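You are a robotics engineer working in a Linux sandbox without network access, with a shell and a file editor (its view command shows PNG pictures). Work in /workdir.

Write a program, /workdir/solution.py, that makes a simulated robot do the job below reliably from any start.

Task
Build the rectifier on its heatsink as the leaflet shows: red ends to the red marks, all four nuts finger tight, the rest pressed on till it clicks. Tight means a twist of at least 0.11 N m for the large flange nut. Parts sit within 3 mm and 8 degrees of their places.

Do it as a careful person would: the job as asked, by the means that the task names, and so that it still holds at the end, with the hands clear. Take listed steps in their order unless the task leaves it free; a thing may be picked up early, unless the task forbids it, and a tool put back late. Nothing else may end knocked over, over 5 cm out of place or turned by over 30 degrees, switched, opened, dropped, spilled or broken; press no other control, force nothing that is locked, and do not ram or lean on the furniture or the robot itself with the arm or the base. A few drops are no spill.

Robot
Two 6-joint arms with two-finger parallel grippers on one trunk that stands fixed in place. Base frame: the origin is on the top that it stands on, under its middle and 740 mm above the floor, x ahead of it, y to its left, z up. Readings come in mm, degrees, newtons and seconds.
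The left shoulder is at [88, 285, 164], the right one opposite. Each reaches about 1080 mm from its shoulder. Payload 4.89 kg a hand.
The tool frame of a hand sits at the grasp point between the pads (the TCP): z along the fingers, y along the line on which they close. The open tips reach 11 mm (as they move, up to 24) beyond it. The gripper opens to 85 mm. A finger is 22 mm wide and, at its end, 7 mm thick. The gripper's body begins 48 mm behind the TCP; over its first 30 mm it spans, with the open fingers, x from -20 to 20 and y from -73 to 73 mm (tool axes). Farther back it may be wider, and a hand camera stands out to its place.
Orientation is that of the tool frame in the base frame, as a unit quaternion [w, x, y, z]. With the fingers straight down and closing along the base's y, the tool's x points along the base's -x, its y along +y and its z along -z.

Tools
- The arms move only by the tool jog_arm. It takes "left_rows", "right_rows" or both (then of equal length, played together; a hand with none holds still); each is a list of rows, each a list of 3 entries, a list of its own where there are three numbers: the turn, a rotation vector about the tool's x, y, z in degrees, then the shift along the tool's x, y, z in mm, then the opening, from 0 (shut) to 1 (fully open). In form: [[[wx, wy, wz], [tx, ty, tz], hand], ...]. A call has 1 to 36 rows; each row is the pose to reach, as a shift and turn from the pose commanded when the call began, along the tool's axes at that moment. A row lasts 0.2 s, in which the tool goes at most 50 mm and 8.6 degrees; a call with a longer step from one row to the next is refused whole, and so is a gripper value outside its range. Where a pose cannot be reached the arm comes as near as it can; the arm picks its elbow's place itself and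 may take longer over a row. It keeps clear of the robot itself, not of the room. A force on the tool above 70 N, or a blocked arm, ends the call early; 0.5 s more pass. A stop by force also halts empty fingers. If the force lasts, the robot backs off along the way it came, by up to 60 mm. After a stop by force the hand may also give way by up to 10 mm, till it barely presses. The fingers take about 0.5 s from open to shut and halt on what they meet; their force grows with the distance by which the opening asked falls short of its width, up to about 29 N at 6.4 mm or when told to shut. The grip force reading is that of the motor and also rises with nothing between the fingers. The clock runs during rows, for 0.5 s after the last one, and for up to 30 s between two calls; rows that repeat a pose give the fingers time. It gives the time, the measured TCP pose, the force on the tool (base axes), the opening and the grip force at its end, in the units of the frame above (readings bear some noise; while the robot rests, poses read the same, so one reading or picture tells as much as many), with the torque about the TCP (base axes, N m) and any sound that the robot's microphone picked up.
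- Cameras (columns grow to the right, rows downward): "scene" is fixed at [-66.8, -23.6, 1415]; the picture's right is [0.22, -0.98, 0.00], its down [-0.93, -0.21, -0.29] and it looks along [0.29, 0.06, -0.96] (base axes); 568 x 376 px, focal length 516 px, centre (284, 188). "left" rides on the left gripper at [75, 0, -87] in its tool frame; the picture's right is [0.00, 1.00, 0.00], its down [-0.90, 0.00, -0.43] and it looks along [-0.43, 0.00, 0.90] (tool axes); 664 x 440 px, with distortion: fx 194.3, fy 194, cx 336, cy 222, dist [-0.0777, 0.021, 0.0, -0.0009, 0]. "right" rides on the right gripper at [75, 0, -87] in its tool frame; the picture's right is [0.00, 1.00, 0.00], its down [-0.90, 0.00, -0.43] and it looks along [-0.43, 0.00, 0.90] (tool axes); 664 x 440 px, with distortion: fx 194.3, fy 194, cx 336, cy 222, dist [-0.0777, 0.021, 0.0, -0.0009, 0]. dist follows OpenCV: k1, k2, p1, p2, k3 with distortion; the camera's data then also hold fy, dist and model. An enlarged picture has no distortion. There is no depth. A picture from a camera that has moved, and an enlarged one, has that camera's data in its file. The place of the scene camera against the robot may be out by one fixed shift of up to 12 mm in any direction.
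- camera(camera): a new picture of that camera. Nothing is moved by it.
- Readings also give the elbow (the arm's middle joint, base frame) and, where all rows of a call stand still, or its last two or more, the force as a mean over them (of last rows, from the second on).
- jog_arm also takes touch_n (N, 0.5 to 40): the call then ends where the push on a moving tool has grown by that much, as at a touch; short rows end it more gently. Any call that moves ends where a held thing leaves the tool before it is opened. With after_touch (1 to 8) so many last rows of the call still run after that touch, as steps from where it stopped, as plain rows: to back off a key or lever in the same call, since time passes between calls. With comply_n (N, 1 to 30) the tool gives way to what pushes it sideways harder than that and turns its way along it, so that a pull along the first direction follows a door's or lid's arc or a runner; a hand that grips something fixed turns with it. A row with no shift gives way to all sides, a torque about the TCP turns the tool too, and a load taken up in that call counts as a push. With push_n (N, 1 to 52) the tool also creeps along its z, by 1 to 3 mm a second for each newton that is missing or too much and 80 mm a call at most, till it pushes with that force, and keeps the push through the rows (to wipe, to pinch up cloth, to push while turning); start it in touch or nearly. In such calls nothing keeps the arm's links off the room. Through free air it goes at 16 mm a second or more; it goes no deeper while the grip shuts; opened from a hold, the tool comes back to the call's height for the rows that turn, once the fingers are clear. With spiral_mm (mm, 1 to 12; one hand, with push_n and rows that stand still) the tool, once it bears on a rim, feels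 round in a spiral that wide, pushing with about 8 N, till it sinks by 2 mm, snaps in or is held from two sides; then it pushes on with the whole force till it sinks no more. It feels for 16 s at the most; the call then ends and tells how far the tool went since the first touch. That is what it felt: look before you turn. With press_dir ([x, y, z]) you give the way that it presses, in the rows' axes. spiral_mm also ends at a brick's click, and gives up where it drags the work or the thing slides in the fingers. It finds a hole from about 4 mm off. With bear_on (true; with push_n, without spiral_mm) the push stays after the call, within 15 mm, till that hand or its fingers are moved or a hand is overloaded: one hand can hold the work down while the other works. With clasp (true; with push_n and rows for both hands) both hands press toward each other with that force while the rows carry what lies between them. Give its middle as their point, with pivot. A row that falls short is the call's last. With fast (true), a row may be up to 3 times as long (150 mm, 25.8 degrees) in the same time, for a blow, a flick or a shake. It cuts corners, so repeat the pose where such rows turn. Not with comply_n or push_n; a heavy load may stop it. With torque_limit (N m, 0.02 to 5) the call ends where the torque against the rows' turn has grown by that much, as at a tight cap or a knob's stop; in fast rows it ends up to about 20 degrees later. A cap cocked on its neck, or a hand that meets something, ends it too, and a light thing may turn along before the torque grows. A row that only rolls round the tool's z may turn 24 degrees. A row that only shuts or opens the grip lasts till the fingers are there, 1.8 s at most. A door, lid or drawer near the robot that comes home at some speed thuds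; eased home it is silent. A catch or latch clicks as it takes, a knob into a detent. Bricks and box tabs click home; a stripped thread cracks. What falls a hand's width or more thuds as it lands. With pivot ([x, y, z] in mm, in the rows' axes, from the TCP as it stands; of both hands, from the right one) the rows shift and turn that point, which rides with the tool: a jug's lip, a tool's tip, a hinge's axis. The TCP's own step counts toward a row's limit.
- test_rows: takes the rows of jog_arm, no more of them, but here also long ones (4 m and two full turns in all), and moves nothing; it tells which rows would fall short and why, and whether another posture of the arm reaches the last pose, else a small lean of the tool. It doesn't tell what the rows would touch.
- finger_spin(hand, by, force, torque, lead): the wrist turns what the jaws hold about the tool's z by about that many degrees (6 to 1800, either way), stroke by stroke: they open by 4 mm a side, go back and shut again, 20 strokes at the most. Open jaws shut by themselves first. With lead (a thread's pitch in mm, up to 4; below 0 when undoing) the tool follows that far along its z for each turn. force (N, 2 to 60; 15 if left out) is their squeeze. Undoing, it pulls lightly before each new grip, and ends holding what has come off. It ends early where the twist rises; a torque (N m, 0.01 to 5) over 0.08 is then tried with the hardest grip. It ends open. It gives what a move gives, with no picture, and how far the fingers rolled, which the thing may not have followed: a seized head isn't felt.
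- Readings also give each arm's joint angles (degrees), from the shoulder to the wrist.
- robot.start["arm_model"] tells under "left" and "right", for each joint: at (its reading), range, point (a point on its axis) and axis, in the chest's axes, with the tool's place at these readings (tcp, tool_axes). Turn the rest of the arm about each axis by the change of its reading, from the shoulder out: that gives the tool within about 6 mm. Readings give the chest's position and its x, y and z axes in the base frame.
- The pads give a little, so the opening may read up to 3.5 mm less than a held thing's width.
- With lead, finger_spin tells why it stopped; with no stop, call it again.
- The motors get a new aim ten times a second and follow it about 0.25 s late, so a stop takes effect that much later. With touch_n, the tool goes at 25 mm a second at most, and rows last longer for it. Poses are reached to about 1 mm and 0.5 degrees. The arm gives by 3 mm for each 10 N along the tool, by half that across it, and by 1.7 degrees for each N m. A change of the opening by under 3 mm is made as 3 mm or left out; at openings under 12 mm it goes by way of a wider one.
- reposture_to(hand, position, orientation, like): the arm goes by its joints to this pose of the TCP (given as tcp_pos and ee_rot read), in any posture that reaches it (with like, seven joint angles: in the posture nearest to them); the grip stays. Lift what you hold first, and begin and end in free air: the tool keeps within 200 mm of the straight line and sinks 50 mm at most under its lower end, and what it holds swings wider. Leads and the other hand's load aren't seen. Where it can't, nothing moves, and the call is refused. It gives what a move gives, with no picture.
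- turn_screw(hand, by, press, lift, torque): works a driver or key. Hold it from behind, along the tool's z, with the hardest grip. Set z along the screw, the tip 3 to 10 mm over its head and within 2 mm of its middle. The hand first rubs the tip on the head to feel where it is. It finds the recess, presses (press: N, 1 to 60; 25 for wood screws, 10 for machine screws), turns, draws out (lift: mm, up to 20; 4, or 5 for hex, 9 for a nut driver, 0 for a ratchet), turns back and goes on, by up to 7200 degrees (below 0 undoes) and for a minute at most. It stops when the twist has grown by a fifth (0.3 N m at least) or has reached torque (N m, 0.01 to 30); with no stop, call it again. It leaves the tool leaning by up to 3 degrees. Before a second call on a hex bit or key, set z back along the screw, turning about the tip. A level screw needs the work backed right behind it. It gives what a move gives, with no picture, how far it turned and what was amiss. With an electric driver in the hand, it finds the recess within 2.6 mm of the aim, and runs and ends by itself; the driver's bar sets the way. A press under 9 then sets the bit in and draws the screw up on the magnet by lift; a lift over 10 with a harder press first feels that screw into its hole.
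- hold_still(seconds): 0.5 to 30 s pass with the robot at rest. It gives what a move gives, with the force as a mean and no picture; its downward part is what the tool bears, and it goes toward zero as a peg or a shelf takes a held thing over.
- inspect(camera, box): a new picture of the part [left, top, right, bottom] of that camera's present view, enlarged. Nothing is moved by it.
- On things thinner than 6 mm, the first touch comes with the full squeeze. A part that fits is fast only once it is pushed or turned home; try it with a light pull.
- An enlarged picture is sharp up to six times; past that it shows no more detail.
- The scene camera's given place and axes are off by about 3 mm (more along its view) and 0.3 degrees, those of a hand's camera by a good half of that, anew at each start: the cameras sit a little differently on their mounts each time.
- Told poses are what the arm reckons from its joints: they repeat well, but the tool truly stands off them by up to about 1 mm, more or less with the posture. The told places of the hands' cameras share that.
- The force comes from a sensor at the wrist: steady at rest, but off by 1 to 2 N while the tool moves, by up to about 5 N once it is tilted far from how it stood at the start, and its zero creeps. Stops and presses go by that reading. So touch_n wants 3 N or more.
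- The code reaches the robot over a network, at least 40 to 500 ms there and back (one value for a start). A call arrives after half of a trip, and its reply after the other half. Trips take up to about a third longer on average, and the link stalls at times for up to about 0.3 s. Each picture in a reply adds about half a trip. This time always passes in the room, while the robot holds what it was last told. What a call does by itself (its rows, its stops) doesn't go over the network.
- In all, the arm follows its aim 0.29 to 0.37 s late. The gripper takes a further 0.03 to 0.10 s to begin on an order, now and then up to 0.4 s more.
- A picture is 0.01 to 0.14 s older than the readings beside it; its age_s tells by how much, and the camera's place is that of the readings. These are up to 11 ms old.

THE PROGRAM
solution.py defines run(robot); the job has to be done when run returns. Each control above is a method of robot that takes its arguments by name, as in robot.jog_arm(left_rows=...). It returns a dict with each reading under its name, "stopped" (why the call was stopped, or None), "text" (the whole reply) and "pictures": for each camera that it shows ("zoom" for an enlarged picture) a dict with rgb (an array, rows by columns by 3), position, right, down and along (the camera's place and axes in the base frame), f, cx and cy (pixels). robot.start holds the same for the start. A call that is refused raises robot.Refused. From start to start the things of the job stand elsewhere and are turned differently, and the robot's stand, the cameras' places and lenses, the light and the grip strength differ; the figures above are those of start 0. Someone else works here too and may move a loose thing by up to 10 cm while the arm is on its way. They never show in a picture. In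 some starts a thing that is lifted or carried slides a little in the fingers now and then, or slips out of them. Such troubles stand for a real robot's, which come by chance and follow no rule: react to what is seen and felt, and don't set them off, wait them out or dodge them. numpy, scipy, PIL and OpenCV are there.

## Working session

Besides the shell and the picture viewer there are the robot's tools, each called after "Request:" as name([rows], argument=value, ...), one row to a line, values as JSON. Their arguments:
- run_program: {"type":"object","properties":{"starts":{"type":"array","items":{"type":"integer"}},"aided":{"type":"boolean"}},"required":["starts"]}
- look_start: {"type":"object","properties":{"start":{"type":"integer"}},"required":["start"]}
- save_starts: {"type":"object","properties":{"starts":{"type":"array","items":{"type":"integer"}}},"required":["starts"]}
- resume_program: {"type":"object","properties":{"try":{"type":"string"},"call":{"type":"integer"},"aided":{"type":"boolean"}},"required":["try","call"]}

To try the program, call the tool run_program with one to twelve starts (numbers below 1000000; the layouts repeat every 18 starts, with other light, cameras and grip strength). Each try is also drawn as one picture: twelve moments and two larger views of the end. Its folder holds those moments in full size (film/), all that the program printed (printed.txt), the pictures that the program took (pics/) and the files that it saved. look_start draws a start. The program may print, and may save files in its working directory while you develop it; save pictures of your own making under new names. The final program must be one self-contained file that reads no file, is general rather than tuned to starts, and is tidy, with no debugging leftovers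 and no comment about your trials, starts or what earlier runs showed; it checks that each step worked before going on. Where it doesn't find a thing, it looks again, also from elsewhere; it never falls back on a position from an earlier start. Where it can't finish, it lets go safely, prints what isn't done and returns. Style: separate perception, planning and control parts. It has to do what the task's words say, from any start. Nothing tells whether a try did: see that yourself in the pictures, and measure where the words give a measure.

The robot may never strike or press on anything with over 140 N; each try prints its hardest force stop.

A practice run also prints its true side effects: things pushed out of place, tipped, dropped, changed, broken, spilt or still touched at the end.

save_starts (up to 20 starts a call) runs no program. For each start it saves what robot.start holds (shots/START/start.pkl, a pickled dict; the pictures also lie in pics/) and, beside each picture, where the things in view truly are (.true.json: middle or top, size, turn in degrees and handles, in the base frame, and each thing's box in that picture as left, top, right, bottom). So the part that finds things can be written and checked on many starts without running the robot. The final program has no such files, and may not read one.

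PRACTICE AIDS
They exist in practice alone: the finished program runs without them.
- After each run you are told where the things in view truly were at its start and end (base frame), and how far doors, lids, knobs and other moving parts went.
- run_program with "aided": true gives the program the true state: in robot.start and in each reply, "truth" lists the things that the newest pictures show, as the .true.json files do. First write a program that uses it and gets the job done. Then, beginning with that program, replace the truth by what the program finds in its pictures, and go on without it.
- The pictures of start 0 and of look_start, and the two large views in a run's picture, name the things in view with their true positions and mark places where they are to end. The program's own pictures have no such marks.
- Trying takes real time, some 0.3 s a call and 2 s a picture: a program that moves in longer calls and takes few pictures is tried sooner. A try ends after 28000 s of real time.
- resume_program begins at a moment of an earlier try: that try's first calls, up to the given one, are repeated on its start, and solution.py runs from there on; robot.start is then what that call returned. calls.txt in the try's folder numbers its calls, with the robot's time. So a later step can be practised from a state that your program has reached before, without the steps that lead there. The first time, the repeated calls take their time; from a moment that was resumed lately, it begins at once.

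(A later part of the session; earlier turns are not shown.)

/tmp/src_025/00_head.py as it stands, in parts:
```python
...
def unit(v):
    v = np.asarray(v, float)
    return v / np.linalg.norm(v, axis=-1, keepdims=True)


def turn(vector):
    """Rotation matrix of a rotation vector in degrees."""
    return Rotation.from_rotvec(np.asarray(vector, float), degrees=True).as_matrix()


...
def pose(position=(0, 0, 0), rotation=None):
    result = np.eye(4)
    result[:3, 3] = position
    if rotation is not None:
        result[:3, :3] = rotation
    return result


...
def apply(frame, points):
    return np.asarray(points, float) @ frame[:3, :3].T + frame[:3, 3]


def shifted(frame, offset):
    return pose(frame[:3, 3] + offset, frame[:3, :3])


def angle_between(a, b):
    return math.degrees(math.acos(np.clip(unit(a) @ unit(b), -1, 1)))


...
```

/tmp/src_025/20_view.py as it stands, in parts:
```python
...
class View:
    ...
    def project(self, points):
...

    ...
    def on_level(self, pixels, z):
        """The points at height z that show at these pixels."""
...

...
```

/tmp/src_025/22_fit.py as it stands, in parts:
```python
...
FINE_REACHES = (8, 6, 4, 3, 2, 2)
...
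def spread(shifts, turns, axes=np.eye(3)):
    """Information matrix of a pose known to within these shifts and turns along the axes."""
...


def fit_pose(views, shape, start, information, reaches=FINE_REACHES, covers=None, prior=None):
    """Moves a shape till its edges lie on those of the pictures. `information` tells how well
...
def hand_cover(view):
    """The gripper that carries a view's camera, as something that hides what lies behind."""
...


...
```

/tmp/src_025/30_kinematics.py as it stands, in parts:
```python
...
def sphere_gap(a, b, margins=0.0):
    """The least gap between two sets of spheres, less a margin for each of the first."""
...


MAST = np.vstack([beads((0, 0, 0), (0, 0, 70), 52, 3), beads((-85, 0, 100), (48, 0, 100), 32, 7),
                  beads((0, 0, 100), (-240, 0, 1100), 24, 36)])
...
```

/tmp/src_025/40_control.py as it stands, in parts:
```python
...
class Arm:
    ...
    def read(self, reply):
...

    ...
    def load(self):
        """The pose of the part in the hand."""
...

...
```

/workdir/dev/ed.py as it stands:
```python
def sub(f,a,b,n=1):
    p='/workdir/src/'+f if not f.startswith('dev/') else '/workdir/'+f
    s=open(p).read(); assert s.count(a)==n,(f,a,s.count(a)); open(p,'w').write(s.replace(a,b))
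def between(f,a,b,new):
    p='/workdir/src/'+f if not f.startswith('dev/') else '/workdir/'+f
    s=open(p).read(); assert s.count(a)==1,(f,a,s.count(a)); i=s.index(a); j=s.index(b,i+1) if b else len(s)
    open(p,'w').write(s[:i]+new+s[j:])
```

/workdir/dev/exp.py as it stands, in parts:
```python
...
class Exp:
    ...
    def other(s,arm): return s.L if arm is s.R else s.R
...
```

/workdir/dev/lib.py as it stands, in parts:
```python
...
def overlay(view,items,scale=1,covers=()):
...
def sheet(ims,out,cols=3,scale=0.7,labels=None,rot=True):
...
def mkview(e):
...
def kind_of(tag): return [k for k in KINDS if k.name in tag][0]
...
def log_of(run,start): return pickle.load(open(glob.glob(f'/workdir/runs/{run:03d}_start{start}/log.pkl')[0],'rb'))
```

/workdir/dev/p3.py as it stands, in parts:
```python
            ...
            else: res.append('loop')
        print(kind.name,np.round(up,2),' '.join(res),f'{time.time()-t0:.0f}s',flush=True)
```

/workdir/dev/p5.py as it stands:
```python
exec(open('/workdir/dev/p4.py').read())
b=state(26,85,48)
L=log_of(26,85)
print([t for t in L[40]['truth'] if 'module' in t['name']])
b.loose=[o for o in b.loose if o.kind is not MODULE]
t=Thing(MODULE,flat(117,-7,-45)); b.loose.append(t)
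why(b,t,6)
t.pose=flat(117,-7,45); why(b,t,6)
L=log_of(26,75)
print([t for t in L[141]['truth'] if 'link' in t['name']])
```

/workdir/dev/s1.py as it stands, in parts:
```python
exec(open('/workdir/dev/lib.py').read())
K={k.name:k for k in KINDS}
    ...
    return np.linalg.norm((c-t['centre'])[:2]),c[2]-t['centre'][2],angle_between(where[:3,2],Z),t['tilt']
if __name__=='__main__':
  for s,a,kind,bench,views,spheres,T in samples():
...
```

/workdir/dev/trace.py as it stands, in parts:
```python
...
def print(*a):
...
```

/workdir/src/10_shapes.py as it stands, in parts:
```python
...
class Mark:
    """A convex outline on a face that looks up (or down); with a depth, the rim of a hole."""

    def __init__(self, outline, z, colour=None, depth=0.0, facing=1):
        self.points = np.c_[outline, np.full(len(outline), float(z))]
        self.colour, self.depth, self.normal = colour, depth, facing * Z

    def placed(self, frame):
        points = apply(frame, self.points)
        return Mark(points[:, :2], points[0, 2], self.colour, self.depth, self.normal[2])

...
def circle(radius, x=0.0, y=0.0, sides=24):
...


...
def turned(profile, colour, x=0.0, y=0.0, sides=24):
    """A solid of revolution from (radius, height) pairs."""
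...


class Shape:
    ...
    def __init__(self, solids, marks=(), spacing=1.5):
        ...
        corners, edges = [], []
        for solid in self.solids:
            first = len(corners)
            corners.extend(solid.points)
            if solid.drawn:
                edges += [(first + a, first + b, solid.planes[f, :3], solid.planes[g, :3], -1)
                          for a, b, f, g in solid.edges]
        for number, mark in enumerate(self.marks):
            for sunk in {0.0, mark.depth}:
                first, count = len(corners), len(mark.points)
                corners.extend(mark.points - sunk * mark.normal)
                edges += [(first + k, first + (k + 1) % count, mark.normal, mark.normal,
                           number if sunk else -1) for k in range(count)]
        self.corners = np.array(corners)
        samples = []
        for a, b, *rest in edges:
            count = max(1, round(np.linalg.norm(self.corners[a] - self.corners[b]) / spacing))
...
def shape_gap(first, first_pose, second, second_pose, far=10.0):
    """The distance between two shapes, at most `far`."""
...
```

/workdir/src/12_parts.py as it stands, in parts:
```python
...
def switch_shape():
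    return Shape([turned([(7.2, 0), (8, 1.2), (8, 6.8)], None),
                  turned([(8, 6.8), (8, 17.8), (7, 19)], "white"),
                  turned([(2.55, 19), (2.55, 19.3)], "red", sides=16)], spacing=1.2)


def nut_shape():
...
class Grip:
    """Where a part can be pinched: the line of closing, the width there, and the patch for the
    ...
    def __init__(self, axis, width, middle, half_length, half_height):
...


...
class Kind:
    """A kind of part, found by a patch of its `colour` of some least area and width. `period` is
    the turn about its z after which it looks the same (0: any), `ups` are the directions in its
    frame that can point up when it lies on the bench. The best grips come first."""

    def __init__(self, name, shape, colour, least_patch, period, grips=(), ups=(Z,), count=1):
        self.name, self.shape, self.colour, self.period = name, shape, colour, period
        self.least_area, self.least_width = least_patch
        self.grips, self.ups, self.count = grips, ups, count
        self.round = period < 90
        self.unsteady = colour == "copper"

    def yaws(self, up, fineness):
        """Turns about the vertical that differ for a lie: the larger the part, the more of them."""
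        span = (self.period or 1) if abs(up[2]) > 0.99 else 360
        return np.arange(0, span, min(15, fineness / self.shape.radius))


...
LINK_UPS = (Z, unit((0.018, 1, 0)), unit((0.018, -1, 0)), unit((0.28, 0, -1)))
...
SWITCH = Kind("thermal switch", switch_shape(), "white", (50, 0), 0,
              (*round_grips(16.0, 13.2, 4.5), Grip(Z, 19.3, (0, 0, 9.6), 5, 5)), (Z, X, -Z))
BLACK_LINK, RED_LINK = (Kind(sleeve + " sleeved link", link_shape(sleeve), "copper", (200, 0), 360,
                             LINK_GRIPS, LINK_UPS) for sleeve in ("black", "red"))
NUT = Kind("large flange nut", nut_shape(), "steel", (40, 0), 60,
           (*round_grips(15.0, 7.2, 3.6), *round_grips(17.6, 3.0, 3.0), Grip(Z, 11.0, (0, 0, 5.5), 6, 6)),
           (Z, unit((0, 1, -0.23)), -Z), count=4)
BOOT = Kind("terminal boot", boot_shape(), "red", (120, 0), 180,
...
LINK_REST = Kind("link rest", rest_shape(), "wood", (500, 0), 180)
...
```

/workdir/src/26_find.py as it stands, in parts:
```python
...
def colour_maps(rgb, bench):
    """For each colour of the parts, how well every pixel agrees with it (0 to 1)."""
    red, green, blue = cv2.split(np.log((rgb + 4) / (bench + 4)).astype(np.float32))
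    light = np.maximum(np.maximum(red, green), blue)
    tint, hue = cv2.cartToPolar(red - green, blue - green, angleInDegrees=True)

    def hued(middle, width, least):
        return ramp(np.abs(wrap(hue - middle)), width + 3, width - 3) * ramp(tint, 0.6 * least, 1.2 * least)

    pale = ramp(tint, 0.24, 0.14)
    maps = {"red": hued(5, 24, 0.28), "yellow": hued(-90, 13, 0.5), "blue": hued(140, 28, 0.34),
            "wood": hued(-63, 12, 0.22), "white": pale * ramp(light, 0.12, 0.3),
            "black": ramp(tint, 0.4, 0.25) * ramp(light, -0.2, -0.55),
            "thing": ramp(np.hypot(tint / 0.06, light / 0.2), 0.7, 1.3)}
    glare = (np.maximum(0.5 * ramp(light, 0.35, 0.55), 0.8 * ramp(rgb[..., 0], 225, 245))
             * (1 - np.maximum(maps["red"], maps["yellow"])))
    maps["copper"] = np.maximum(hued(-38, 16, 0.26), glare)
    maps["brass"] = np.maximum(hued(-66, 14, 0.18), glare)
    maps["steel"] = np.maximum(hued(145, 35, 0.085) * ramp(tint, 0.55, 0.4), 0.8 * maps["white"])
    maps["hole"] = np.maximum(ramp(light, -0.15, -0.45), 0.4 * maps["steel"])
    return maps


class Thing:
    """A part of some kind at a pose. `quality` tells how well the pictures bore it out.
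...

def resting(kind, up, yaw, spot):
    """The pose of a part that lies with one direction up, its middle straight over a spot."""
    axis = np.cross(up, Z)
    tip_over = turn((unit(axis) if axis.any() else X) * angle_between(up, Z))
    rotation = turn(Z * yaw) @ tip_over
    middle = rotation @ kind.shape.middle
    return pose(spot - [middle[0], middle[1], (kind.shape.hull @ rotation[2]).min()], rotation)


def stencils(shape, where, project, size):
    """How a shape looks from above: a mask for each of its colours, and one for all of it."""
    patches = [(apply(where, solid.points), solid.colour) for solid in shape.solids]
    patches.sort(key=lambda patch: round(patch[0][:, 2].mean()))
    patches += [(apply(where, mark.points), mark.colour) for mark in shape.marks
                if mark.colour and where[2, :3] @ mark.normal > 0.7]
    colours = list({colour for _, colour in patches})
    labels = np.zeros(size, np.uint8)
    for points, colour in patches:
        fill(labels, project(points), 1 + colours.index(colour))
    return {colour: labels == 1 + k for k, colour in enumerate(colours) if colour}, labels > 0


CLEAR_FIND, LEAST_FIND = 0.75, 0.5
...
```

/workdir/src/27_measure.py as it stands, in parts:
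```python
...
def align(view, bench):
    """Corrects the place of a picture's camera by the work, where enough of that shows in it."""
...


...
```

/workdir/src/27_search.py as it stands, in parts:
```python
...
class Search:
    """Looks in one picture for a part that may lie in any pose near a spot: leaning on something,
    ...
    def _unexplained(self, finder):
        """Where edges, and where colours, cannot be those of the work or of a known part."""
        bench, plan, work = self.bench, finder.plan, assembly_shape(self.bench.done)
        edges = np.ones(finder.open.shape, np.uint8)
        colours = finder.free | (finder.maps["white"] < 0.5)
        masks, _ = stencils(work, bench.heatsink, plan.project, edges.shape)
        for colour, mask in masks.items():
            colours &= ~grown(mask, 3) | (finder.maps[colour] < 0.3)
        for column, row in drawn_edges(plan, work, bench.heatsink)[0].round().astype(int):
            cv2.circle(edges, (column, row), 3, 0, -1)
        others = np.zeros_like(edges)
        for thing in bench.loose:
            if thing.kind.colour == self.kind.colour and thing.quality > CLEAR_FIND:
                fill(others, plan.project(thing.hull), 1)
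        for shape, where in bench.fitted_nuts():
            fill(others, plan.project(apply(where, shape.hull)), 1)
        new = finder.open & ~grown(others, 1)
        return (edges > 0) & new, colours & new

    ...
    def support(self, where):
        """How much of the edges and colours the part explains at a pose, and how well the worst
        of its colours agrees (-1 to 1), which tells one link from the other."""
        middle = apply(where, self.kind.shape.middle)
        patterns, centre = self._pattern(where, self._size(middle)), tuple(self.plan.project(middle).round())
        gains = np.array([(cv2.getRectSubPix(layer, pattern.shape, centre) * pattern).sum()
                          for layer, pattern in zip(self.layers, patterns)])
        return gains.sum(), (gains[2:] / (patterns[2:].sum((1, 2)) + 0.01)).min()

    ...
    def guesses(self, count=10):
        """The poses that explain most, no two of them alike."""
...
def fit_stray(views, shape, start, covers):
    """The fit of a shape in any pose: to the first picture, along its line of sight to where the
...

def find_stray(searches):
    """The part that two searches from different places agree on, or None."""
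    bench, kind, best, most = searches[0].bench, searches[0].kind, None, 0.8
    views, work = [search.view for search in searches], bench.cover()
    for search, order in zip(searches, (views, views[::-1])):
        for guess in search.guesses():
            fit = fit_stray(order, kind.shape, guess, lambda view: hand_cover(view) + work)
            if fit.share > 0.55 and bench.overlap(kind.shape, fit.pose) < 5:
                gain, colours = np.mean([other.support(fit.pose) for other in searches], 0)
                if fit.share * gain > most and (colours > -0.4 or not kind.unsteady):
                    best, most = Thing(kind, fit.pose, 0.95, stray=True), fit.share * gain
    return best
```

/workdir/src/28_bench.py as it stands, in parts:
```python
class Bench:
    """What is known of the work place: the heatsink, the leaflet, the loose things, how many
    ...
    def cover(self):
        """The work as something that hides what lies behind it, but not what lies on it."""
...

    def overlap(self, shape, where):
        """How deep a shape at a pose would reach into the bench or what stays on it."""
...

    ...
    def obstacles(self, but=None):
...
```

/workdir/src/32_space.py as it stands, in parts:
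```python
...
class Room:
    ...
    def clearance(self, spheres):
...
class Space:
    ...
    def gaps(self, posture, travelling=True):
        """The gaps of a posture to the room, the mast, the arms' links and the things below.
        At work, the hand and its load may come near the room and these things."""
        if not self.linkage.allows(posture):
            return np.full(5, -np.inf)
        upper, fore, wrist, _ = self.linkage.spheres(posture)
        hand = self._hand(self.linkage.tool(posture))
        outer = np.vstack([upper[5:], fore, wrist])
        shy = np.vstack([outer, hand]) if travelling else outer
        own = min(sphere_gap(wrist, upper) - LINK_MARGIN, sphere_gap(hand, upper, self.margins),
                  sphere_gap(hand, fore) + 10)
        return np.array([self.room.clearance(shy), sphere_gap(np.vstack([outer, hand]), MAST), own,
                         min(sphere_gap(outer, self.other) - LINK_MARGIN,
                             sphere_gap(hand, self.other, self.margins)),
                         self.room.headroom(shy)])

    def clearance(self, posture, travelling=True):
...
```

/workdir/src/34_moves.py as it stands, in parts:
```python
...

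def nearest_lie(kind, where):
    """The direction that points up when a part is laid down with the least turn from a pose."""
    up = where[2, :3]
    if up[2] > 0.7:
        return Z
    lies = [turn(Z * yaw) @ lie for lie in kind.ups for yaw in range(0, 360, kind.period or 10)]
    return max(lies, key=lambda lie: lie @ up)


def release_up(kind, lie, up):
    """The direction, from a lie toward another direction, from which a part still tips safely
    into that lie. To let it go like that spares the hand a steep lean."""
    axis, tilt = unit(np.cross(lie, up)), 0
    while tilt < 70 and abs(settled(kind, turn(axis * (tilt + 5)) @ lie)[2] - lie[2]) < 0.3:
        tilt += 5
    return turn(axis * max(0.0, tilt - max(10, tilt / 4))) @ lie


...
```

View /workdir/v/a.png

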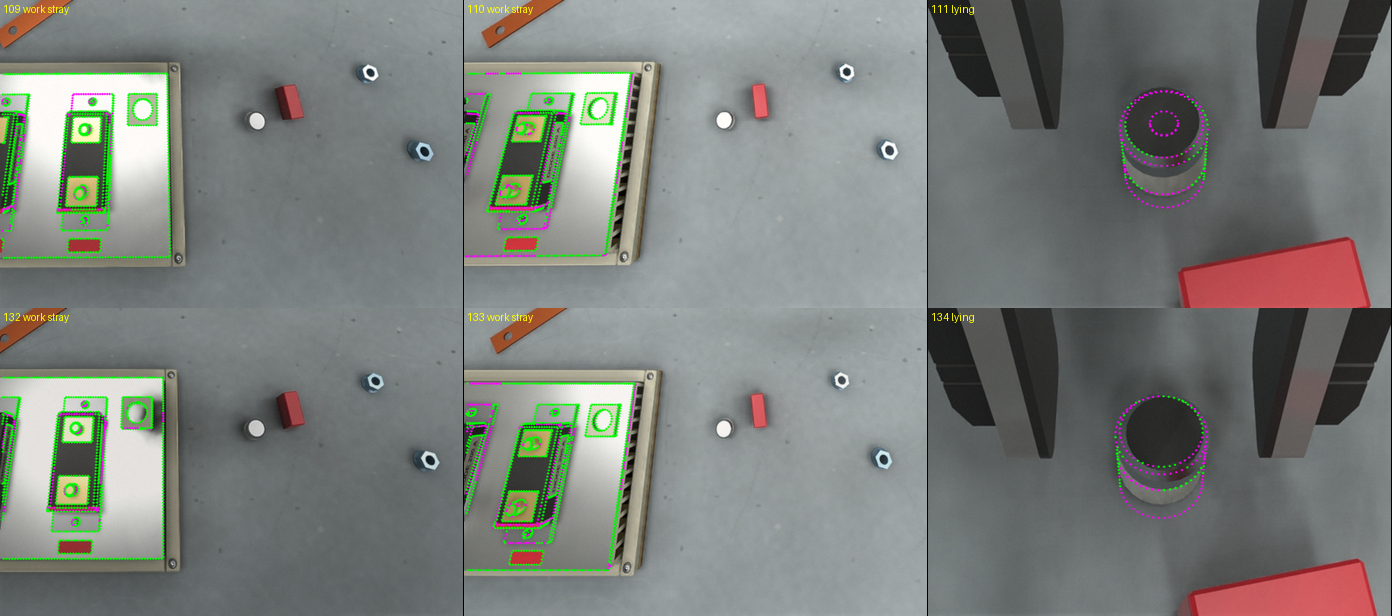

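```bash
cd /workdir; cp -r src /tmp/src_026; python3 - <<'E'
exec(open('dev/ed.py').read())
sub('12_parts.py','(Z, unit((0, 1, -0.23)), -Z), count=4)','(Z, unit((1, 0, -0.14)), -Z), count=4)')
sub('10_shapes.py','''    def __init__(self, outline, z, colour=None, depth=0.0, facing=1):
        self.points = np.c_[outline, np.full(len(outline), float(z))]
        self.colour, self.depth, self.normal = colour, depth, facing * Z
''','''    def __init__(self, outline, z, colour=None, depth=0.0, facing=1, drawn=True):
        self.points = np.c_[outline, np.full(len(outline), float(z))]
        self.colour, self.depth, self.normal, self.drawn = colour, depth, facing * Z, drawn
''')
sub('10_shapes.py','self.colour, self.depth, self.normal[2])','self.colour, self.depth, self.normal[2], self.drawn)')
sub('10_shapes.py','for sunk in {0.0, mark.depth}:','for sunk in {0.0, mark.depth} if mark.drawn else ():')
sub('12_parts.py','''                  turned([(2.55, 19), (2.55, 19.3)], "red", sides=16)], spacing=1.2)''',
'''                  turned([(2.55, 19), (2.55, 19.3)], "red", sides=16)],
                 [Mark(circle(radius), 0, colour, facing=-1, drawn=False)
                  for radius, colour in ((7, "thing"), (2.5, "plain"))], 1.2)''')
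sub('26_find.py','''    maps["hole"] = np''','''    maps["plain"] = 1 - maps["red"]
    maps["hole"] = np''')
between('26_find.py','def resting(','def stencils','''def tip_over(up):
    """The least rotation that makes a direction point straight up."""
    axis = np.cross(up, Z)
    return turn((unit(axis) if axis.any() else X) * angle_between(up, Z))


def resting(kind, up, yaw, spot):
    """The pose of a part that lies with one direction up, its middle straight over a spot."""
    rotation = turn(Z * yaw) @ tip_over(up)
    middle = rotation @ kind.shape.middle
    return pose(spot - [middle[0], middle[1], (kind.shape.hull @ rotation[2]).min()], rotation)


def nearest_lie(kind, where):
    """The direction that points up when a part is laid down with the least turn from a pose."""
    up = where[2, :3]
    if up[2] > 0.7:
        return Z
    lies = [turn(Z * yaw) @ lie for lie in kind.ups for yaw in range(0, 360, kind.period or 10)]
    return max(lies, key=lambda lie: lie @ up)


def laid_down(kind, where, view):
    """The nearest pose in which a part rests on the bench, on the same line of sight."""
    shape = kind.shape
    rotation = tip_over(where[:3, :3] @ nearest_lie(kind, where)) @ where[:3, :3]
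    height = ((shape.middle - shape.hull) @ rotation[2]).max()
    middle = view.on_level(view.project(apply(where, shape.middle)), height)
    return pose(middle - rotation @ shape.middle, rotation)


''')
between('34_moves.py','def nearest_lie','def release_up','')
between('27_search.py','def find_stray',None,'''def fit_resting(views, kind, where, covers):
    """The fit of a part that rests on the bench near a pose."""
    fit = fit_pose(views, kind.shape, laid_down(kind, where, views[0]), spread((3, 3, 1), (0.3, 0.3, 8)),
                   FINE_REACHES, covers)
    fit.pose = shifted(fit.pose, -Z * apply(fit.pose, kind.shape.hull)[:, 2].min())
    return fit


def find_stray(searches):
    """The part that two searches from different places agree on, or None. One that rests on the
    bench is likelier than one that leans."""
    bench, kind, best, most = searches[0].bench, searches[0].kind, None, 0.8
    views, work = [search.view for search in searches], bench.cover()

    def covers(view):
        return hand_cover(view) + work

    for search, order in zip(searches, (views, views[::-1])):
        for guess in search.guesses():
            free = fit_stray(order, kind.shape, guess, covers)
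            fits = [(free, 1.0)]
            if free.share > 0.4 and apply(free.pose, kind.shape.hull)[:, 2].min() < 8:
                fits.append((fit_resting(order, kind, free.pose, covers), 1.15))
            for fit, odds in fits:
                if fit.share > 0.55 and bench.overlap(kind.shape, fit.pose) < 5:
                    gain, colours = np.mean([other.support(fit.pose) for other in searches], 0)
                    merit = odds * fit.share * gain
                    if merit > most and (colours > -0.4 or kind.colour not in ("copper", "white")):
                        best, most = Thing(kind, fit.pose, 0.95, stray=True), merit
    return best


''')
sub('32_space.py','''        own = min(''','''        mast = min(sphere_gap(outer, MAST), sphere_gap(hand, MAST, np.minimum(self.margins, 0)))
        own = min(''')
sub('32_space.py','np.array([self.room.clearance(shy), sphere_gap(np.vstack([outer, hand]), MAST), own,','np.array([self.room.clearance(shy), mast, own,')
E
cat > dev/s4.py <<'E'
"""replay logged searches: run start [kindfilter]"""
exec(open('/workdir/dev/lib.py').read())
def pairs(run,start):
    L=log_of(run,start); ST=pickle.load(open(glob.glob(f'/workdir/runs/{run:03d}_start{start}/states.pkl')[0],'rb'))
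    E=[(n,d) for n,e in enumerate(L) for name,d in e['calls'] if name=='stray']
    for (a,d),(b,e) in zip(E[::2],E[1::2]):
        st=[s for c,s in sorted(ST.items()) if s['done']==d['done']][0]
        B=Bench(d['H']); B.done=d['done']; B.leaflet=st['leaflet']; kind=kind_of(d['kind'])
        views=[mkview(L[a]),mkview(L[b])]
        for v in views: align(v,B)
        yield a,kind,B,views,(d,e),[t for t in L[b]['truth'] or [] if t['name']==kind.name]
if __name__=='__main__':
  for start in sys.argv[2].split(','):
    ims=[];labs=[];seen=0
    for a,kind,B,views,ds,tr in pairs(int(sys.argv[1]),start):
        if len(sys.argv)>3 and not re.search(sys.argv[3],kind.name): continue
        if ds[0]['pose'] is None and not any(np.linalg.norm(np.subtract(t['centre'],ds[0]['spot'])[:2])<ds[0]['reach'] for t in tr): continue
        t0=time.time(); t=find_stray([Search(v,d['spheres'],B,kind,d['spot'],d['reach']) for v,d in zip(views,ds)])
        old=ds[0]['pose']; ref=t.middle if t else ds[0]['spot']
        tt=min(tr,key=lambda x:np.linalg.norm(x['centre']-ref),default=None)
        print(start,a,kind.name.split()[-1],'true',tt and (tt['centre'],tt['tilt']),'old',old is not None and (apply(old,kind.shape.middle).round(1),old[2,:3].round(2)),'new',t and (t.middle.round(1),t.pose[2,:3].round(2)),f'{time.time()-t0:.0f}s',flush=True)
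E
(python3 dev/s4.py 26 73,75 | sed 's/array//g' > /tmp/a.txt &  python3 dev/s4.py 26 85,86 | sed 's/array//g' > /tmp/b.txt; wait); cat /tmp/a.txt /tmp/b.txt; python3 dev/p5.py | head -5
```

```text
Still running in the background as job /tmp/bash_jobs.1000/ff4f8f4fd7fd (pid 6635).
```

```bash
cat /tmp/bash_jobs.1000/ff4f8f4fd7fd/stdout /tmp/bash_jobs.1000/ff4f8f4fd7fd/stderr | sed 's/  */ /g; s/\.0,/,/g' | cut -c1-200
```

```text
73 47 module true ([424, -40, 17.0], 90) old (([423. , -38.7, 17.9]), ([ 1. , -0.02, -0.02])) new (([423.5, -39. , 17.1]), ([ 1., -0., -0.])) 21s
73 109 switch true ([341, -155, 10.0], 180) old (([ 339.4, -156.2, 6.3]), ([-0.03, -0.14, 0.99])) new None 8s
73 132 switch true ([341, -155, 10.0], 180) old (([ 339.1, -156.8, 8.7]), ([-0.04, -0.23, -0.97])) new None 7s
73 155 switch true ([341, -155, 10.0], 180) old (([ 339.9, -156.3, 5.7]), ([ 0.02, -0.15, 0.99])) new None 6s
73 170 switch true ([341, -155, 10.0], 180) old (([ 339.7, -150.5, 9. ]), ([ 0.5 , -0.14, 0.85])) new None 6s
73 185 switch true ([341, -155, 10.0], 180) old (([ 339.6, -156. , 5.7]), ([ 0.18, -0.01, -0.98])) new None 7s
73 209 switch true ([341, -155, 10.0], 180) old (([ 340.2, -155.5, 5.6]), ([ 0.05, 0.05, -1. ])) new None 7s
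73 224 switch true ([341, -155, 10.0], 180) old (([ 339.1, -153.8, 8.8]), ([ 0.21, -0.08, -0.97])) new None 9s
73 246 switch true ([341, -155, 10.0], 180) old (([ 338.8, -150.6, 9. ]), ([ 0.44, -0.14, -0.89])) new None 7s
73 261 switch true ([341, -155, 10.0], 180) old (([ 339.9, -156. , 7.7]), ([ 0.21, -0.04, -0.98])) new None 6s
73 285 switch true ([341, -155, 10.0], 180) old (([ 340.3, -155.5, 4.8]), ([ 0.02, -0.05, -1. ])) new None 6s
73 293 switch true ([341, -155, 10.0], 180) old (([420.3, 86. , 12.4]), ([ 0.95, -0.11, 0.29])) new None 6s
73 310 switch true ([341, -155, 10.0], 180) old (([ 339.2, -150.6, 9.6]), ([ 0.45, -0.06, -0.89])) new None 7s
73 332 switch true ([341, -155, 10.0], 180) old (([ 339.6, -155.8, 7.5]), ([-0.04, -0.08, 1. ])) new None 7s
73 360 switch true ([341, -155, 10.0], 180) old False new None 6s
73 369 switch true ([341, -155, 10.0], 180) old (([420.4, 86.3, 11.3]), ([ 0.96, -0.11, 0.27])) new None 6s
73 377 switch true ([341, -155, 10.0], 180) old (([306. , 170.2, 5.8]), ([-0.16, 0.01, -0.99])) new (([306. , 170.1, 9.7]), ([ 0., 0., -1.])) 6s
73 392 switch true ([341, -155, 10.0], 180) old (([ 340. , -157.2, 6.2]), ([ 0.22, 0.08, -0.97])) new None 6s
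73 408 switch true ([341, -155, 10.0], 180) old False new None 6s
73 434 switch true ([341, -155, 10.0], 180) old (([ 339.2, -157. , 6.7]), ([ 0.22, 0.1 , -0.97])) new None 6s
73 450 switch true ([341, -155, 10.0], 180) old (([ 339.5, -156. , 7. ]), ([-0.04, -0.09, 0.99])) new None 6s
73 480 switch true ([341, -155, 10.0], 180) old (([ 341.7, -151.1, 9.7]), ([ 0.44, -0.11, -0.89])) new None 6s
73 486 switch true ([341, -155, 10.0], 180) old (([421.1, 87. , 8.1]), ([ 0.96, 0.07, -0.27])) new None 6s
73 494 switch true ([341, -155, 10.0], 180) old (([306. , 170.3, 6. ]), ([-0.14, -0.01, -0.99])) new (([306. , 170.4, 5.8]), ([-0.15, -0.01, -0.99])) 6s
73 501 switch true ([341, -155, 10.0], 180) old (([ 339.8, -156.2, 7.3]), ([ 0.06, -0.21, -0.98])) new None 6s
73 512 switch true ([341, -155, 10.0], 180) old (([ 340.4, -155.5, 6.5]), ([ 0.06, -0.05, -1. ])) new None 6s
73 523 switch true ([341, -155, 10.0], 180) old (([420.2, 86.1, 12. ]), ([ 0.96, 0.08, -0.28])) new None 6s
73 538 switch true ([341, -155, 10.0], 180) old (([ 341.6, -154.9, 5.9]), ([ 0.18, -0.1 , -0.98])) new None 6s
73 554 switch true ([341, -155, 10.0], 180) old (([ 340.1, -155.4, 5.8]), ([-0.02, 0.02, -1. ])) new None 6s
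73 576 switch true ([341, -155, 10.0], 180) old (([ 338.7, -155.1, 6.5]), ([ 0. , -0.12, 0.99])) new None 6s
73 585 switch true ([341, -155, 10.0], 180) old (([420.7, 86.6, 9.9]), ([ 0.96, -0.11, 0.27])) new None 6s
73 600 switch true ([341, -155, 10.0], 180) old (([ 341., -154., 6.]), ([-0.06, 0.16, -0.99])) new None 6s
73 611 switch true ([341, -155, 10.0], 180) old (([ 340.2, -155.8, 4.8]), ([ 0.02, -0. , -1. ])) new None 6s
75 35 module true ([333, -114, 69.0], 19) old (([ 332.7, -113.2, 68.6]), ([-0.33, -0.01, 0.94])) new (([ 332.7, -113.2, 68.5]), ([-0.33, -0. , 0.94])) 17s
75 110 switch true ([308, -140, 56.0], 0) old (([ 308.5, -139.9, 56.2]), ([0.06, 0. , 1. ])) new (([ 308.5, -139.9, 56.1]), ([0.06, 0. , 1. ])) 5s
85 55 module true ([265, -61, 64.0], 0) old False new None 18s
85 67 module true ([116, -7, 18.0], 0) old (([116.7, -6.4, 17.5]), ([-0.05, 0.03, 1. ])) new (([117. , -6.5, 18.4]), ([-0.01, 0. , 1. ])) 23s
85 72 module true ([265, -61, 64.0], 0) old False new None 18s
85 84 module true ([116, -7, 18.0], 0) old (([117.3, -6.6, 18.4]), ([-0.01, 0. , 1. ])) new (([117.4, -6.6, 18.3]), ([-0., 0., 1.])) 20s
85 102 module true ([265, -61, 64.0], 0) old False new None 17s
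85 107 module true ([116, -7, 18.0], 0) old (([117. , -6.4, 18. ]), ([-0.01, -0. , 1. ])) new (([116.9, -6.4, 18.4]), ([-0.01, -0. , 1. ])) 19s
85 119 module true ([265, -61, 64.0], 0) old False new None 17s
85 124 module true ([265, -61, 64.0], 0) old False new None 17s
85 129 module true ([116, -7, 18.0], 0) old (([117.3, -6.6, 18.5]), ([-0.01, 0. , 1. ])) new (([117.3, -6.6, 18.3]), ([-0., 0., 1.])) 20s
85 134 module true ([265, -61, 64.0], 0) old False new None 17s
85 149 module true ([116, -7, 18.0], 0) old (([117.3, -6.6, 18.7]), ([-0.02, 0. , 1. ])) new (([117.3, -6.6, 18.3]), ([-0., 0., 1.])) 20s
85 154 module true ([265, -61, 64.0], 0) old False new None 17s
85 159 module true ([116, -7, 18.0], 0) old (([116.9, -6.5, 17.3]), ([-0.03, -0. , 1. ])) new (([116.9, -6.5, 18.4]), ([-0.01, -0. , 1. ])) 19s
85 164 module true ([265, -61, 64.0], 0) old False new None 17s
85 176 module true ([116, -7, 18.0], 0) old (([117.1, -6.4, 17.7]), ([-0.02, -0. , 1. ])) new (([117.1, -6.4, 18.4]), ([-0., -0., 1.])) 24s
85 204 module true ([265, -61, 64.0], 0) old False new None 16s
85 219 module true ([116, -7, 18.0], 0) old (([116.9, -6.7, 18.2]), ([0.03, 0. , 1. ])) new (([116.8, -6.7, 18.3]), ([0., 0., 1.])) 17s
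85 225 module true ([265, -61, 64.0], 0) old False new None 16s
85 240 module true ([265, -61, 64.0], 0) old False new None 17s
85 245 module true ([116, -7, 18.0], 0) old (([117.1, -6.5, 18. ]), ([-0.01, -0. , 1. ])) new (([117.1, -6.4, 18.3]), ([-0., -0., 1.])) 18s
85 254 module true ([265, -61, 64.0], 0) old False new None 16s
85 263 module true ([116, -7, 18.0], 0) old (([117.2, -6.6, 17.8]), ([-0.01, -0.01, 1. ])) new (([117.2, -6.6, 18.4]), ([-0., -0., 1.])) 18s
85 285 module true ([265, -61, 64.0], 0) old False new None 16s
85 289 module true ([116, -7, 18.0], 0) old (([117.1, -6.4, 17.9]), ([-0.01, -0. , 1. ])) new (([117. , -6.4, 18.3]), ([-0., 0., 1.])) 18s
85 296 module true ([265, -61, 64.0], 0) old False new None 17s
85 302 module true ([116, -7, 18.0], 0) old (([116.9, -6.4, 18.5]), ([-0.04, 0. , 1. ])) new (([117.1, -6.5, 18.4]), ([-0.01, 0. , 1. ])) 20s
86 103 link true ([353, -67, 67.0], 0) old (([352.4, -67.6, 67.1]), ([-0.01, -0. , 1. ])) new (([352.4, -67.6, 67.1]), ([-0.01, -0. , 1. ])) 17s
86 122 link true ([195, 15, 11.0], 90) old (([194.6, 15.2, 11.2]), ([ 0., -1., 0.])) new (([194.7, 15.2, 11.3]), ([ 0.01, -1. , -0. ])) 29s
86 131 link true ([195, 14, 11.0], 90) old (([194. , 13.9, 10.5]), ([ 0.02, -1. , 0. ])) new (([194. , 13.9, 11.2]), ([ 0.02, -1. , 0. ])) 29s
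86 136 link true ([275, 166, 11.0], 90) old (([274.4, 166.7, 10.9]), ([ 0.01, -1. , 0. ])) new (([274.4, 166.7, 11.1]), ([ 0.02, -1. , 0. ])) 26s
86 185 nut true ([216, -50, 8.0], 98) old (([215.5, -49.2, 7.6]), ([ 0.98, -0.13, -0.14])) new (([215.5, -49.2, 7.6]), ([ 0.98, -0.13, -0.14])) 3s
86 190 nut true ([313, 87, 8.0], 98) old (([312.7, 87.5, 6.5]), ([ 0.98, 0.13, -0.14])) new (([312.7, 87.5, 6.5]), ([ 0.98, 0.13, -0.14])) 3s
86 208 nut true ([313, 59, 8.0], 98) old (([312.2, 59.9, 7.2]), ([ 0.98, 0.13, -0.14])) new (([312.2, 59.9, 7.2]), ([ 0.98, 0.13, -0.14])) 3s
86 225 nut true ([397, -251, 8.0], 98) old (([ 395.2, -251.2, 8.3]), ([ 0.98, 0.13, -0.14])) new (([ 395.1, -251.4, 8.3]), ([ 0.98, 0.13, -0.11])) 3s
86 236 nut true ([438, -38, 8.0], 98) old (([437.1, -37.1, 8.1]), ([ 0.6 , 0.79, -0.15])) new (([437.1, -37.1, 8. ]), ([ 0.98, -0.12, -0.14])) 3s
[{'name': 'diode module', 'centre': [116, -7, 18.0], 'size': [34, 94, 36.0], 'yaw': -45, 'tilt': 0, 'foot_top_z': [0, 37.0]}, {'name': 'diode module', 'centre': [265, -61, 64.0], 'size': [34, 94, 36.0
 heatsink [266. -25.] thing [117. -7. 18.] 45 652 ok 92
 2.6 left 4 1 -15 [111. 9. 112. 287. 53.] 7.0 0 15
 2.6 left 2 -1 30 [131. 9. 85. 297. 53.] 6.6 0 30
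 2.6 right 0 1 -15 [309. 9. 121. 243. 53.] 7.0 0 15
```

```bash
cd /workdir; cat > dev/s5.py <<'E'
__name__='x'; exec(open('/workdir/dev/s4.py').read())
ims=[]
for a,kind,B,views,ds,tr in pairs(26,'73'):
    if a not in (109,132,170,209): continue
    S=[Search(v,d['spheres'],B,kind,d['spot'],d['reach']) for v,d in zip(views,ds)]
    cov=lambda v:hand_cover(v)+B.cover()
    for up in (Z,-Z):
        f=fit_resting(views,kind,resting(kind,up,0,np.array([340.5,-155.5,0])),cov)
        print(a,up[2],round(f.share,2),apply(f.pose,kind.shape.middle),np.round([s.support(f.pose) for s in S],2).tolist())
    for v in views:
        im=overlay(v,[(kind.shape,f.pose)],6); c=(v.project(apply(f.pose,kind.shape.middle))*6).astype(int); ims.append(im[c[1]-160:c[1]+160,c[0]-200:c[0]+200].copy())
    for s,o in zip(S,(views,views[::-1])):
        for g in s.guesses():
            m=apply(g,kind.shape.middle)
            if np.linalg.norm(m[:2]-(340,-155))<15:
                f=fit_stray(o,kind.shape,g,cov); r=fit_resting(o,kind,f.pose,cov)
                print('    g',g[2,:3].round(1),'free',round(f.share,2),f.pose[2,:3].round(1),np.mean([x.support(f.pose) for x in S],0).round(2),'rest',round(r.share,2),r.pose[2,2].round(1),np.mean([x.support(r.pose) for x in S],0).round(2)) if a==109 else None
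sheet(ims,'a.png',cols=4,scale=0.5)
E
python3 dev/s5.py
```

```text
109 1.0 0.6 [ 339.74 -155.14    9.65] [[2.509999990463257, -0.9200000166893005], [3.059999942779541, -0.9200000166893005]]
109 -1.0 0.59 [ 340.31 -155.33    9.65] [[2.5399999618530273, -0.9399999976158142], [3.059999942779541, -0.8600000143051147]]
    g [-0.  -0.2 -1. ] free 0.68 [ 0.1 -0.2 -1. ] [ 2.85 -0.89] rest 0.59 -1.0 [ 2.84 -0.9 ]
    g [ 0.  -0.2  1. ] free 0.62 [ 0.  -0.1  1. ] [ 2.86 -0.92] rest 0.59 1.0 [ 2.76 -0.92]
    g [ 0.2  0.  -1. ] free 0.64 [ 0.2  0.  -1. ] [ 2.87 -0.7 ] rest 0.6 -1.0 [ 2.89 -0.9 ]
    g [ 0.2 -0.   1. ] free 0.61 [ 0.1 -0.   1. ] [ 2.79 -0.92] rest 0.57 1.0 [ 2.68 -0.92]
    g [ 0.2 -0.1 -1. ] free 0.71 [ 0.1 -0.1 -1. ] [ 2.76 -0.93] rest 0.61 -1.0 [ 2.85 -0.9 ]
    g [0.2 0.1 1. ] free 0.61 [0.1 0.  1. ] [ 2.65 -0.92] rest 0.52 1.0 [ 2.75 -0.92]
    g [ 0.2  0.1 -1. ] free 0.67 [ 0.3  0.  -1. ] [ 2.45 -0.95] rest 0.7 -1.0 [ 2.57 -0.91]
    g [ 0.6 -0.1 -0.8] free 0.51 [ 0.6 -0.1 -0.8] [ 1.82 -0.97] rest 0.58 -1.0 [ 2.07 -0.91]
    g [ 0.8  0.1 -0.6] free 0.33 [ 0.9  0.  -0.5] [1.1 0. ] rest 0.34 -0.0 [ 0.81 -0.74]
    g [ 0.9 -0.   0.5] free 0.44 [ 0.8 -0.1  0.6] [ 0.85 -0.87] rest 0.25 -0.0 [ 0.16 -0.74]
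    g [-0.   0.1 -1. ] free 0.79 [ 0.1  0.1 -1. ] [ 2.87 -0.91] rest 0.64 -1.0 [ 2.53 -0.9 ]
    g [0.  0.1 1. ] free 0.64 [-0.1  0.   1. ] [ 2.86 -0.92] rest 0.59 1.0 [ 2.77 -0.92]
    g [ 0.3  0.  -1. ] free 0.73 [ 0.2  0.  -1. ] [ 2.81 -0.92] rest 0.66 -1.0 [ 2.42 -0.89]
    g [ 0.3  0.1 -1. ] free 0.72 [ 0.2  0.  -1. ] [ 2.82 -0.94] rest 0.64 -1.0 [ 2.48 -0.89]
    g [ 0.3 -0.   1. ] free 0.59 [ 0.1 -0.1  1. ] [ 2.84 -0.92] rest 0.59 1.0 [ 2.69 -0.92]
    g [ 0.3  0.1 -0.9] free 0.72 [ 0.1  0.1 -1. ] [ 2.77 -0.94] rest 0.66 -1.0 [ 2.52 -0.9 ]
    g [ 0.3 -0.  -1. ] free 0.74 [ 0.2  0.  -1. ] [ 2.77 -0.85] rest 0.67 -1.0 [ 2.48 -0.91]
132 1.0 0.56 [ 339.93 -154.45    9.65] [[2.619999885559082, -0.9200000166893005], [2.759999990463257, -0.9300000071525574]]
132 -1.0 0.62 [ 339.84 -154.69    9.65] [[2.680000066757202, -0.9399999976158142], [2.950000047683716, -0.8600000143051147]]
170 1.0 0.62 [ 340.03 -155.4     9.66] [[2.5199999809265137, -0.9200000166893005], [2.950000047683716, -0.9200000166893005]]
170 -1.0 0.65 [ 340.01 -155.21    9.65] [[2.609999895095825, -0.9399999976158142], [3.0999999046325684, -0.8999999761581421]]
209 1.0 0.6 [ 340.75 -155.17    9.65] [[2.440000057220459, -0.9200000166893005], [0.5799999833106995, -0.9900000095367432]]
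209 -1.0 0.64 [ 340.64 -155.55    9.65] [[2.5, -0.9399999976158142], [1.850000023841858, -0.8899999856948853]]
```

View /workdir/v/a.png

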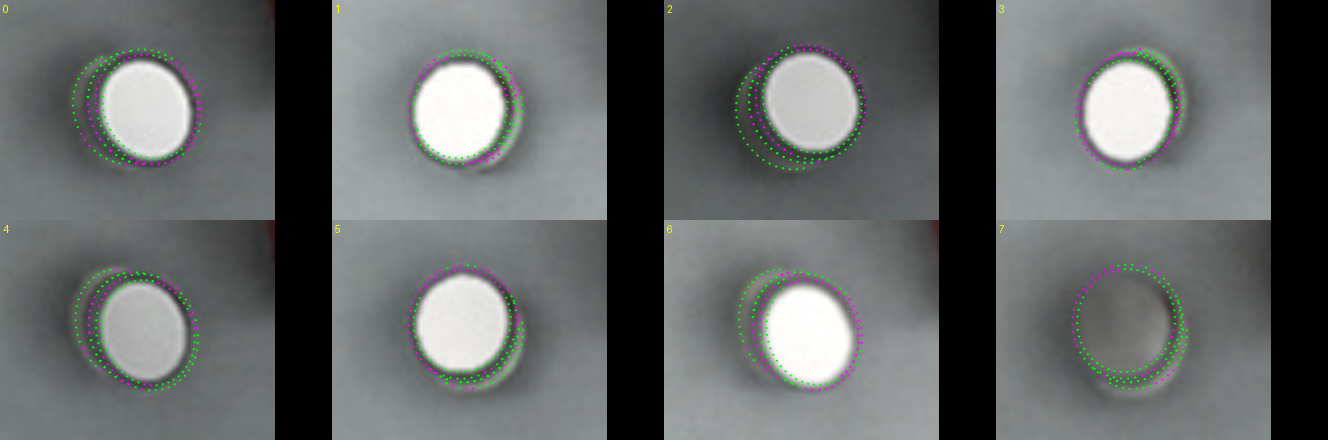

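```bash
cd /workdir; python3 - <<'E'
exec(open('dev/ed.py').read())
sub('12_parts.py','turned([(7.2, 0), (8, 1.2), (8, 6.8)], None)','turned([(6.85, 0), (8, 1.2), (8, 6.8)], None)')
sub('12_parts.py','((7, "thing"), (2.5, "plain"))','((6.8, "thing"), (2.5, "plain"))')
between('27_search.py','def find_stray',None,'''def find_stray(searches):
    """The part that two searches from different places agree on, or None. It is unlikely to lean
    where there is nothing to lean on."""
    bench, kind, best, most = searches[0].bench, searches[0].kind, None, 0.8
    views, work = [search.view for search in searches], bench.cover()

    def covers(view):
        return hand_cover(view) + work

    for search, order in zip(searches, (views, views[::-1])):
        for guess in search.guesses():
            free = fit_stray(order, kind.shape, guess, covers)
            propped = any(shape_gap(kind.shape, free.pose, *other, 5.0) < 4 for other in bench.obstacles())
            fits = [(free, 1.0 if propped else 0.7)]
            if free.share > 0.4 and apply(free.pose, kind.shape.hull)[:, 2].min() < 8:
                fits.append((fit_resting(order, kind, free.pose, covers), 1.1))
            for fit, odds in fits:
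                if fit.share > 0.55 and bench.overlap(kind.shape, fit.pose) < 5:
                    gain, marked = np.mean([other.support(fit.pose) for other in searches], 0)
                    if odds * fit.share * gain > most and marked > -0.4:
                        best, most = Thing(kind, fit.pose, 0.95, stray=True), odds * fit.share * gain
    return best


''')
sub('27_search.py','''        """How much of the edges and colours the part explains at a pose, and how well the worst
        of its colours agrees (-1 to 1), which tells one link from the other."""''','''        """How much of the edges and colours the part explains at a pose, and how well the colour
        of its telling mark agrees (-1 to 1)."""''')
sub('27_search.py','''        return gains.sum(), (gains[2:] / (patterns[2:].sum((1, 2)) + 0.01)).min()''','''        shares = dict(zip(self.colours, gains[2:] / (patterns[2:].sum((1, 2)) + 0.01)))
        return gains.sum(), shares.get(self.kind.mark, 0.0)''')
sub('27_search.py','if thing.kind.colour == self.kind.colour and thing.quality > CLEAR_FIND:','if thing.kind is not LINK_REST and thing.quality > CLEAR_FIND:')
sub('12_parts.py','''    frame that can point up when it lies on the bench. The best grips come first."""

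    def __init__(self, name, shape, colour, least_patch, period, grips=(), ups=(Z,), count=1):
        self.name, self.shape, self.colour, self.period = name, shape, colour, period
        self.least_area, self.least_width = least_patch
        self.grips, self.ups, self.count = grips, ups, count''','''    frame that can point up when it lies on the bench. The best grips come first. `mark` is a
    colour that tells it from its like, or its top from its bottom."""

    def __init__(self, name, shape, colour, least_patch, period, grips=(), ups=(Z,), count=1, mark=None):
        self.name, self.shape, self.colour, self.period = name, shape, colour, period
        self.least_area, self.least_width = least_patch
        self.grips, self.ups, self.count, self.mark = grips, ups, count, mark''')
sub('12_parts.py','Grip(Z, 19.3, (0, 0, 9.6), 5, 5)), (Z, X, -Z))','Grip(Z, 19.3, (0, 0, 9.6), 5, 5)), (Z, X, -Z),\n              mark="red")')
sub('12_parts.py','LINK_GRIPS, LINK_UPS) for','LINK_GRIPS, LINK_UPS, mark=sleeve) for')
E
sed -i "s/B.leaflet=st\['leaflet'\]; kind=kind_of(d\['kind'\])/B.leaflet=st['leaflet']; kind=kind_of(d['kind']); B.loose=[Thing(kind_of(k),*r) for k,*r in st['loose'] if k!=kind.name]/" dev/s4.py
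(timeout 400 python3 dev/s4.py 26 73 switch | sed 's/array//g' > /tmp/a.txt &  timeout 400 python3 dev/s4.py 26 86,75 | sed 's/array//g' > /tmp/b.txt; wait); cat /tmp/a.txt /tmp/b.txt | sed 's/  */ /g; s/old.*new//'
```

```text
73 109 switch true ([341.0, -155.0, 10.0], 180)  (([ 340. , -155.1, 9.7]), ([ 0., -0., -1.])) 6s
73 132 switch true ([341.0, -155.0, 10.0], 180)  (([ 339.6, -154.6, 9.7]), ([ 0., -0., -1.])) 6s
73 155 switch true ([341.0, -155.0, 10.0], 180)  (([ 339.9, -153.8, 9.7]), ([-0., 0., -1.])) 6s
73 170 switch true ([341.0, -155.0, 10.0], 180)  (([ 340. , -155.1, 9.7]), ([-0., -0., -1.])) 6s
73 185 switch true ([341.0, -155.0, 10.0], 180)  (([ 339.6, -155.3, 9.7]), ([-0., 0., -1.])) 6s
73 209 switch true ([341.0, -155.0, 10.0], 180)  (([ 340.7, -155.4, 9.7]), ([-0., -0., -1.])) 6s
73 224 switch true ([341.0, -155.0, 10.0], 180)  (([ 339. , -155.9, 10.8]), ([ 0. , -0.31, -0.95])) 6s
73 246 switch true ([341.0, -155.0, 10.0], 180)  None 6s
73 261 switch true ([341.0, -155.0, 10.0], 180)  (([ 339.9, -155. , 9.7]), ([-0., 0., -1.])) 6s
73 285 switch true ([341.0, -155.0, 10.0], 180)  (([ 340. , -155.2, 9.7]), ([ 0., 0., -1.])) 5s
73 293 switch true ([341.0, -155.0, 10.0], 180)  None 5s
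73 310 switch true ([341.0, -155.0, 10.0], 180)  (([ 339. , -156. , 9.7]), ([-0., 0., -1.])) 6s
73 332 switch true ([341.0, -155.0, 10.0], 180)  (([ 340.1, -155.2, 9.7]), ([-0., -0., -1.])) 6s
73 360 switch true ([341.0, -155.0, 10.0], 180)  (([ 339.2, -156.3, 9.7]), ([-0., -0., -1.])) 6s
73 369 switch true ([341.0, -155.0, 10.0], 180)  None 5s
73 377 switch true ([341.0, -155.0, 10.0], 180)  None 6s
73 392 switch true ([341.0, -155.0, 10.0], 180)  (([ 339.6, -156.4, 9.7]), ([-0., 0., -1.])) 7s
73 408 switch true ([341.0, -155.0, 10.0], 180)  None 6s
73 434 switch true ([341.0, -155.0, 10.0], 180)  (([ 338.9, -156. , 9.7]), ([-0., 0., -1.])) 6s
73 450 switch true ([341.0, -155.0, 10.0], 180)  (([ 340. , -155.2, 9.7]), ([ 0., -0., -1.])) 5s
73 480 switch true ([341.0, -155.0, 10.0], 180)  (([ 338.8, -156. , 9.7]), ([ 0., 0., -1.])) 5s
73 486 switch true ([341.0, -155.0, 10.0], 180)  None 5s
73 494 switch true ([341.0, -155.0, 10.0], 180)  None 6s
73 501 switch true ([341.0, -155.0, 10.0], 180)  (([ 339.7, -154.4, 9.7]), ([-0., -0., -1.])) 7s
73 512 switch true ([341.0, -155.0, 10.0], 180)  (([ 340.9, -155.5, 9.7]), ([-0., 0., -1.])) 7s
73 523 switch true ([341.0, -155.0, 10.0], 180)  None 5s
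73 538 switch true ([341.0, -155.0, 10.0], 180)  (([ 339. , -156.1, 9.7]), ([-0., 0., -1.])) 5s
73 554 switch true ([341.0, -155.0, 10.0], 180)  (([ 340.1, -155.2, 9.7]), ([-0., -0., -1.])) 5s
73 576 switch true ([341.0, -155.0, 10.0], 180)  (([ 339. , -155.9, 9.7]), ([-0., 0., -1.])) 6s
73 585 switch true ([341.0, -155.0, 10.0], 180)  None 5s
73 600 switch true ([341.0, -155.0, 10.0], 180)  (([ 341. , -155.4, 9.7]), ([-0., 0., -1.])) 6s
73 611 switch true ([341.0, -155.0, 10.0], 180)  (([ 340.1, -155.2, 9.7]), ([ 0., -0., -1.])) 6s
86 103 link true ([353.0, -67.0, 67.0], 0)  (([352.4, -67.6, 67.1]), ([-0.01, -0. , 1. ])) 16s
86 122 link true ([195.0, 15.0, 11.0], 90)  (([194.7, 15.2, 11.3]), ([ 0.01, -1. , -0. ])) 26s
86 131 link true ([195.0, 14.0, 11.0], 90)  (([194. , 13.9, 11.2]), ([ 0.02, -1. , 0. ])) 25s
86 136 link true ([275.0, 166.0, 11.0], 90)  (([274.4, 166.7, 11.1]), ([ 0.02, -1. , 0. ])) 26s
86 185 nut true ([216.0, -50.0, 8.0], 98)  (([215.2, -49. , 8.2]), ([ 0.99, -0. , -0.14])) 3s
86 190 nut true ([313.0, 87.0, 8.0], 98)  (([312.9, 87.4, 8.2]), ([ 0.99, 0. , -0.14])) 3s
86 208 nut true ([313.0, 59.0, 8.0], 98)  (([312.1, 59.5, 8.2]), ([ 0.99, 0. , -0.14])) 3s
86 225 nut true ([397.0, -251.0, 8.0], 98)  (([ 395.6, -251.3, 8.2]), ([ 0.99, 0. , -0.14])) 3s
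86 236 nut true ([438.0, -38.0, 8.0], 98)  (([437.4, -37. , 8.2]), ([ 0.99, -0. , -0.14])) 3s
75 35 module true ([333.0, -114.0, 69.0], 19)  (([ 332.7, -113.2, 68.5]), ([-0.33, -0. , 0.94])) 15s
75 110 switch true ([308.0, -140.0, 56.0], 0)  (([ 308.5, -139.9, 56.2]), ([0.06, 0. , 1. ])) 5s
```

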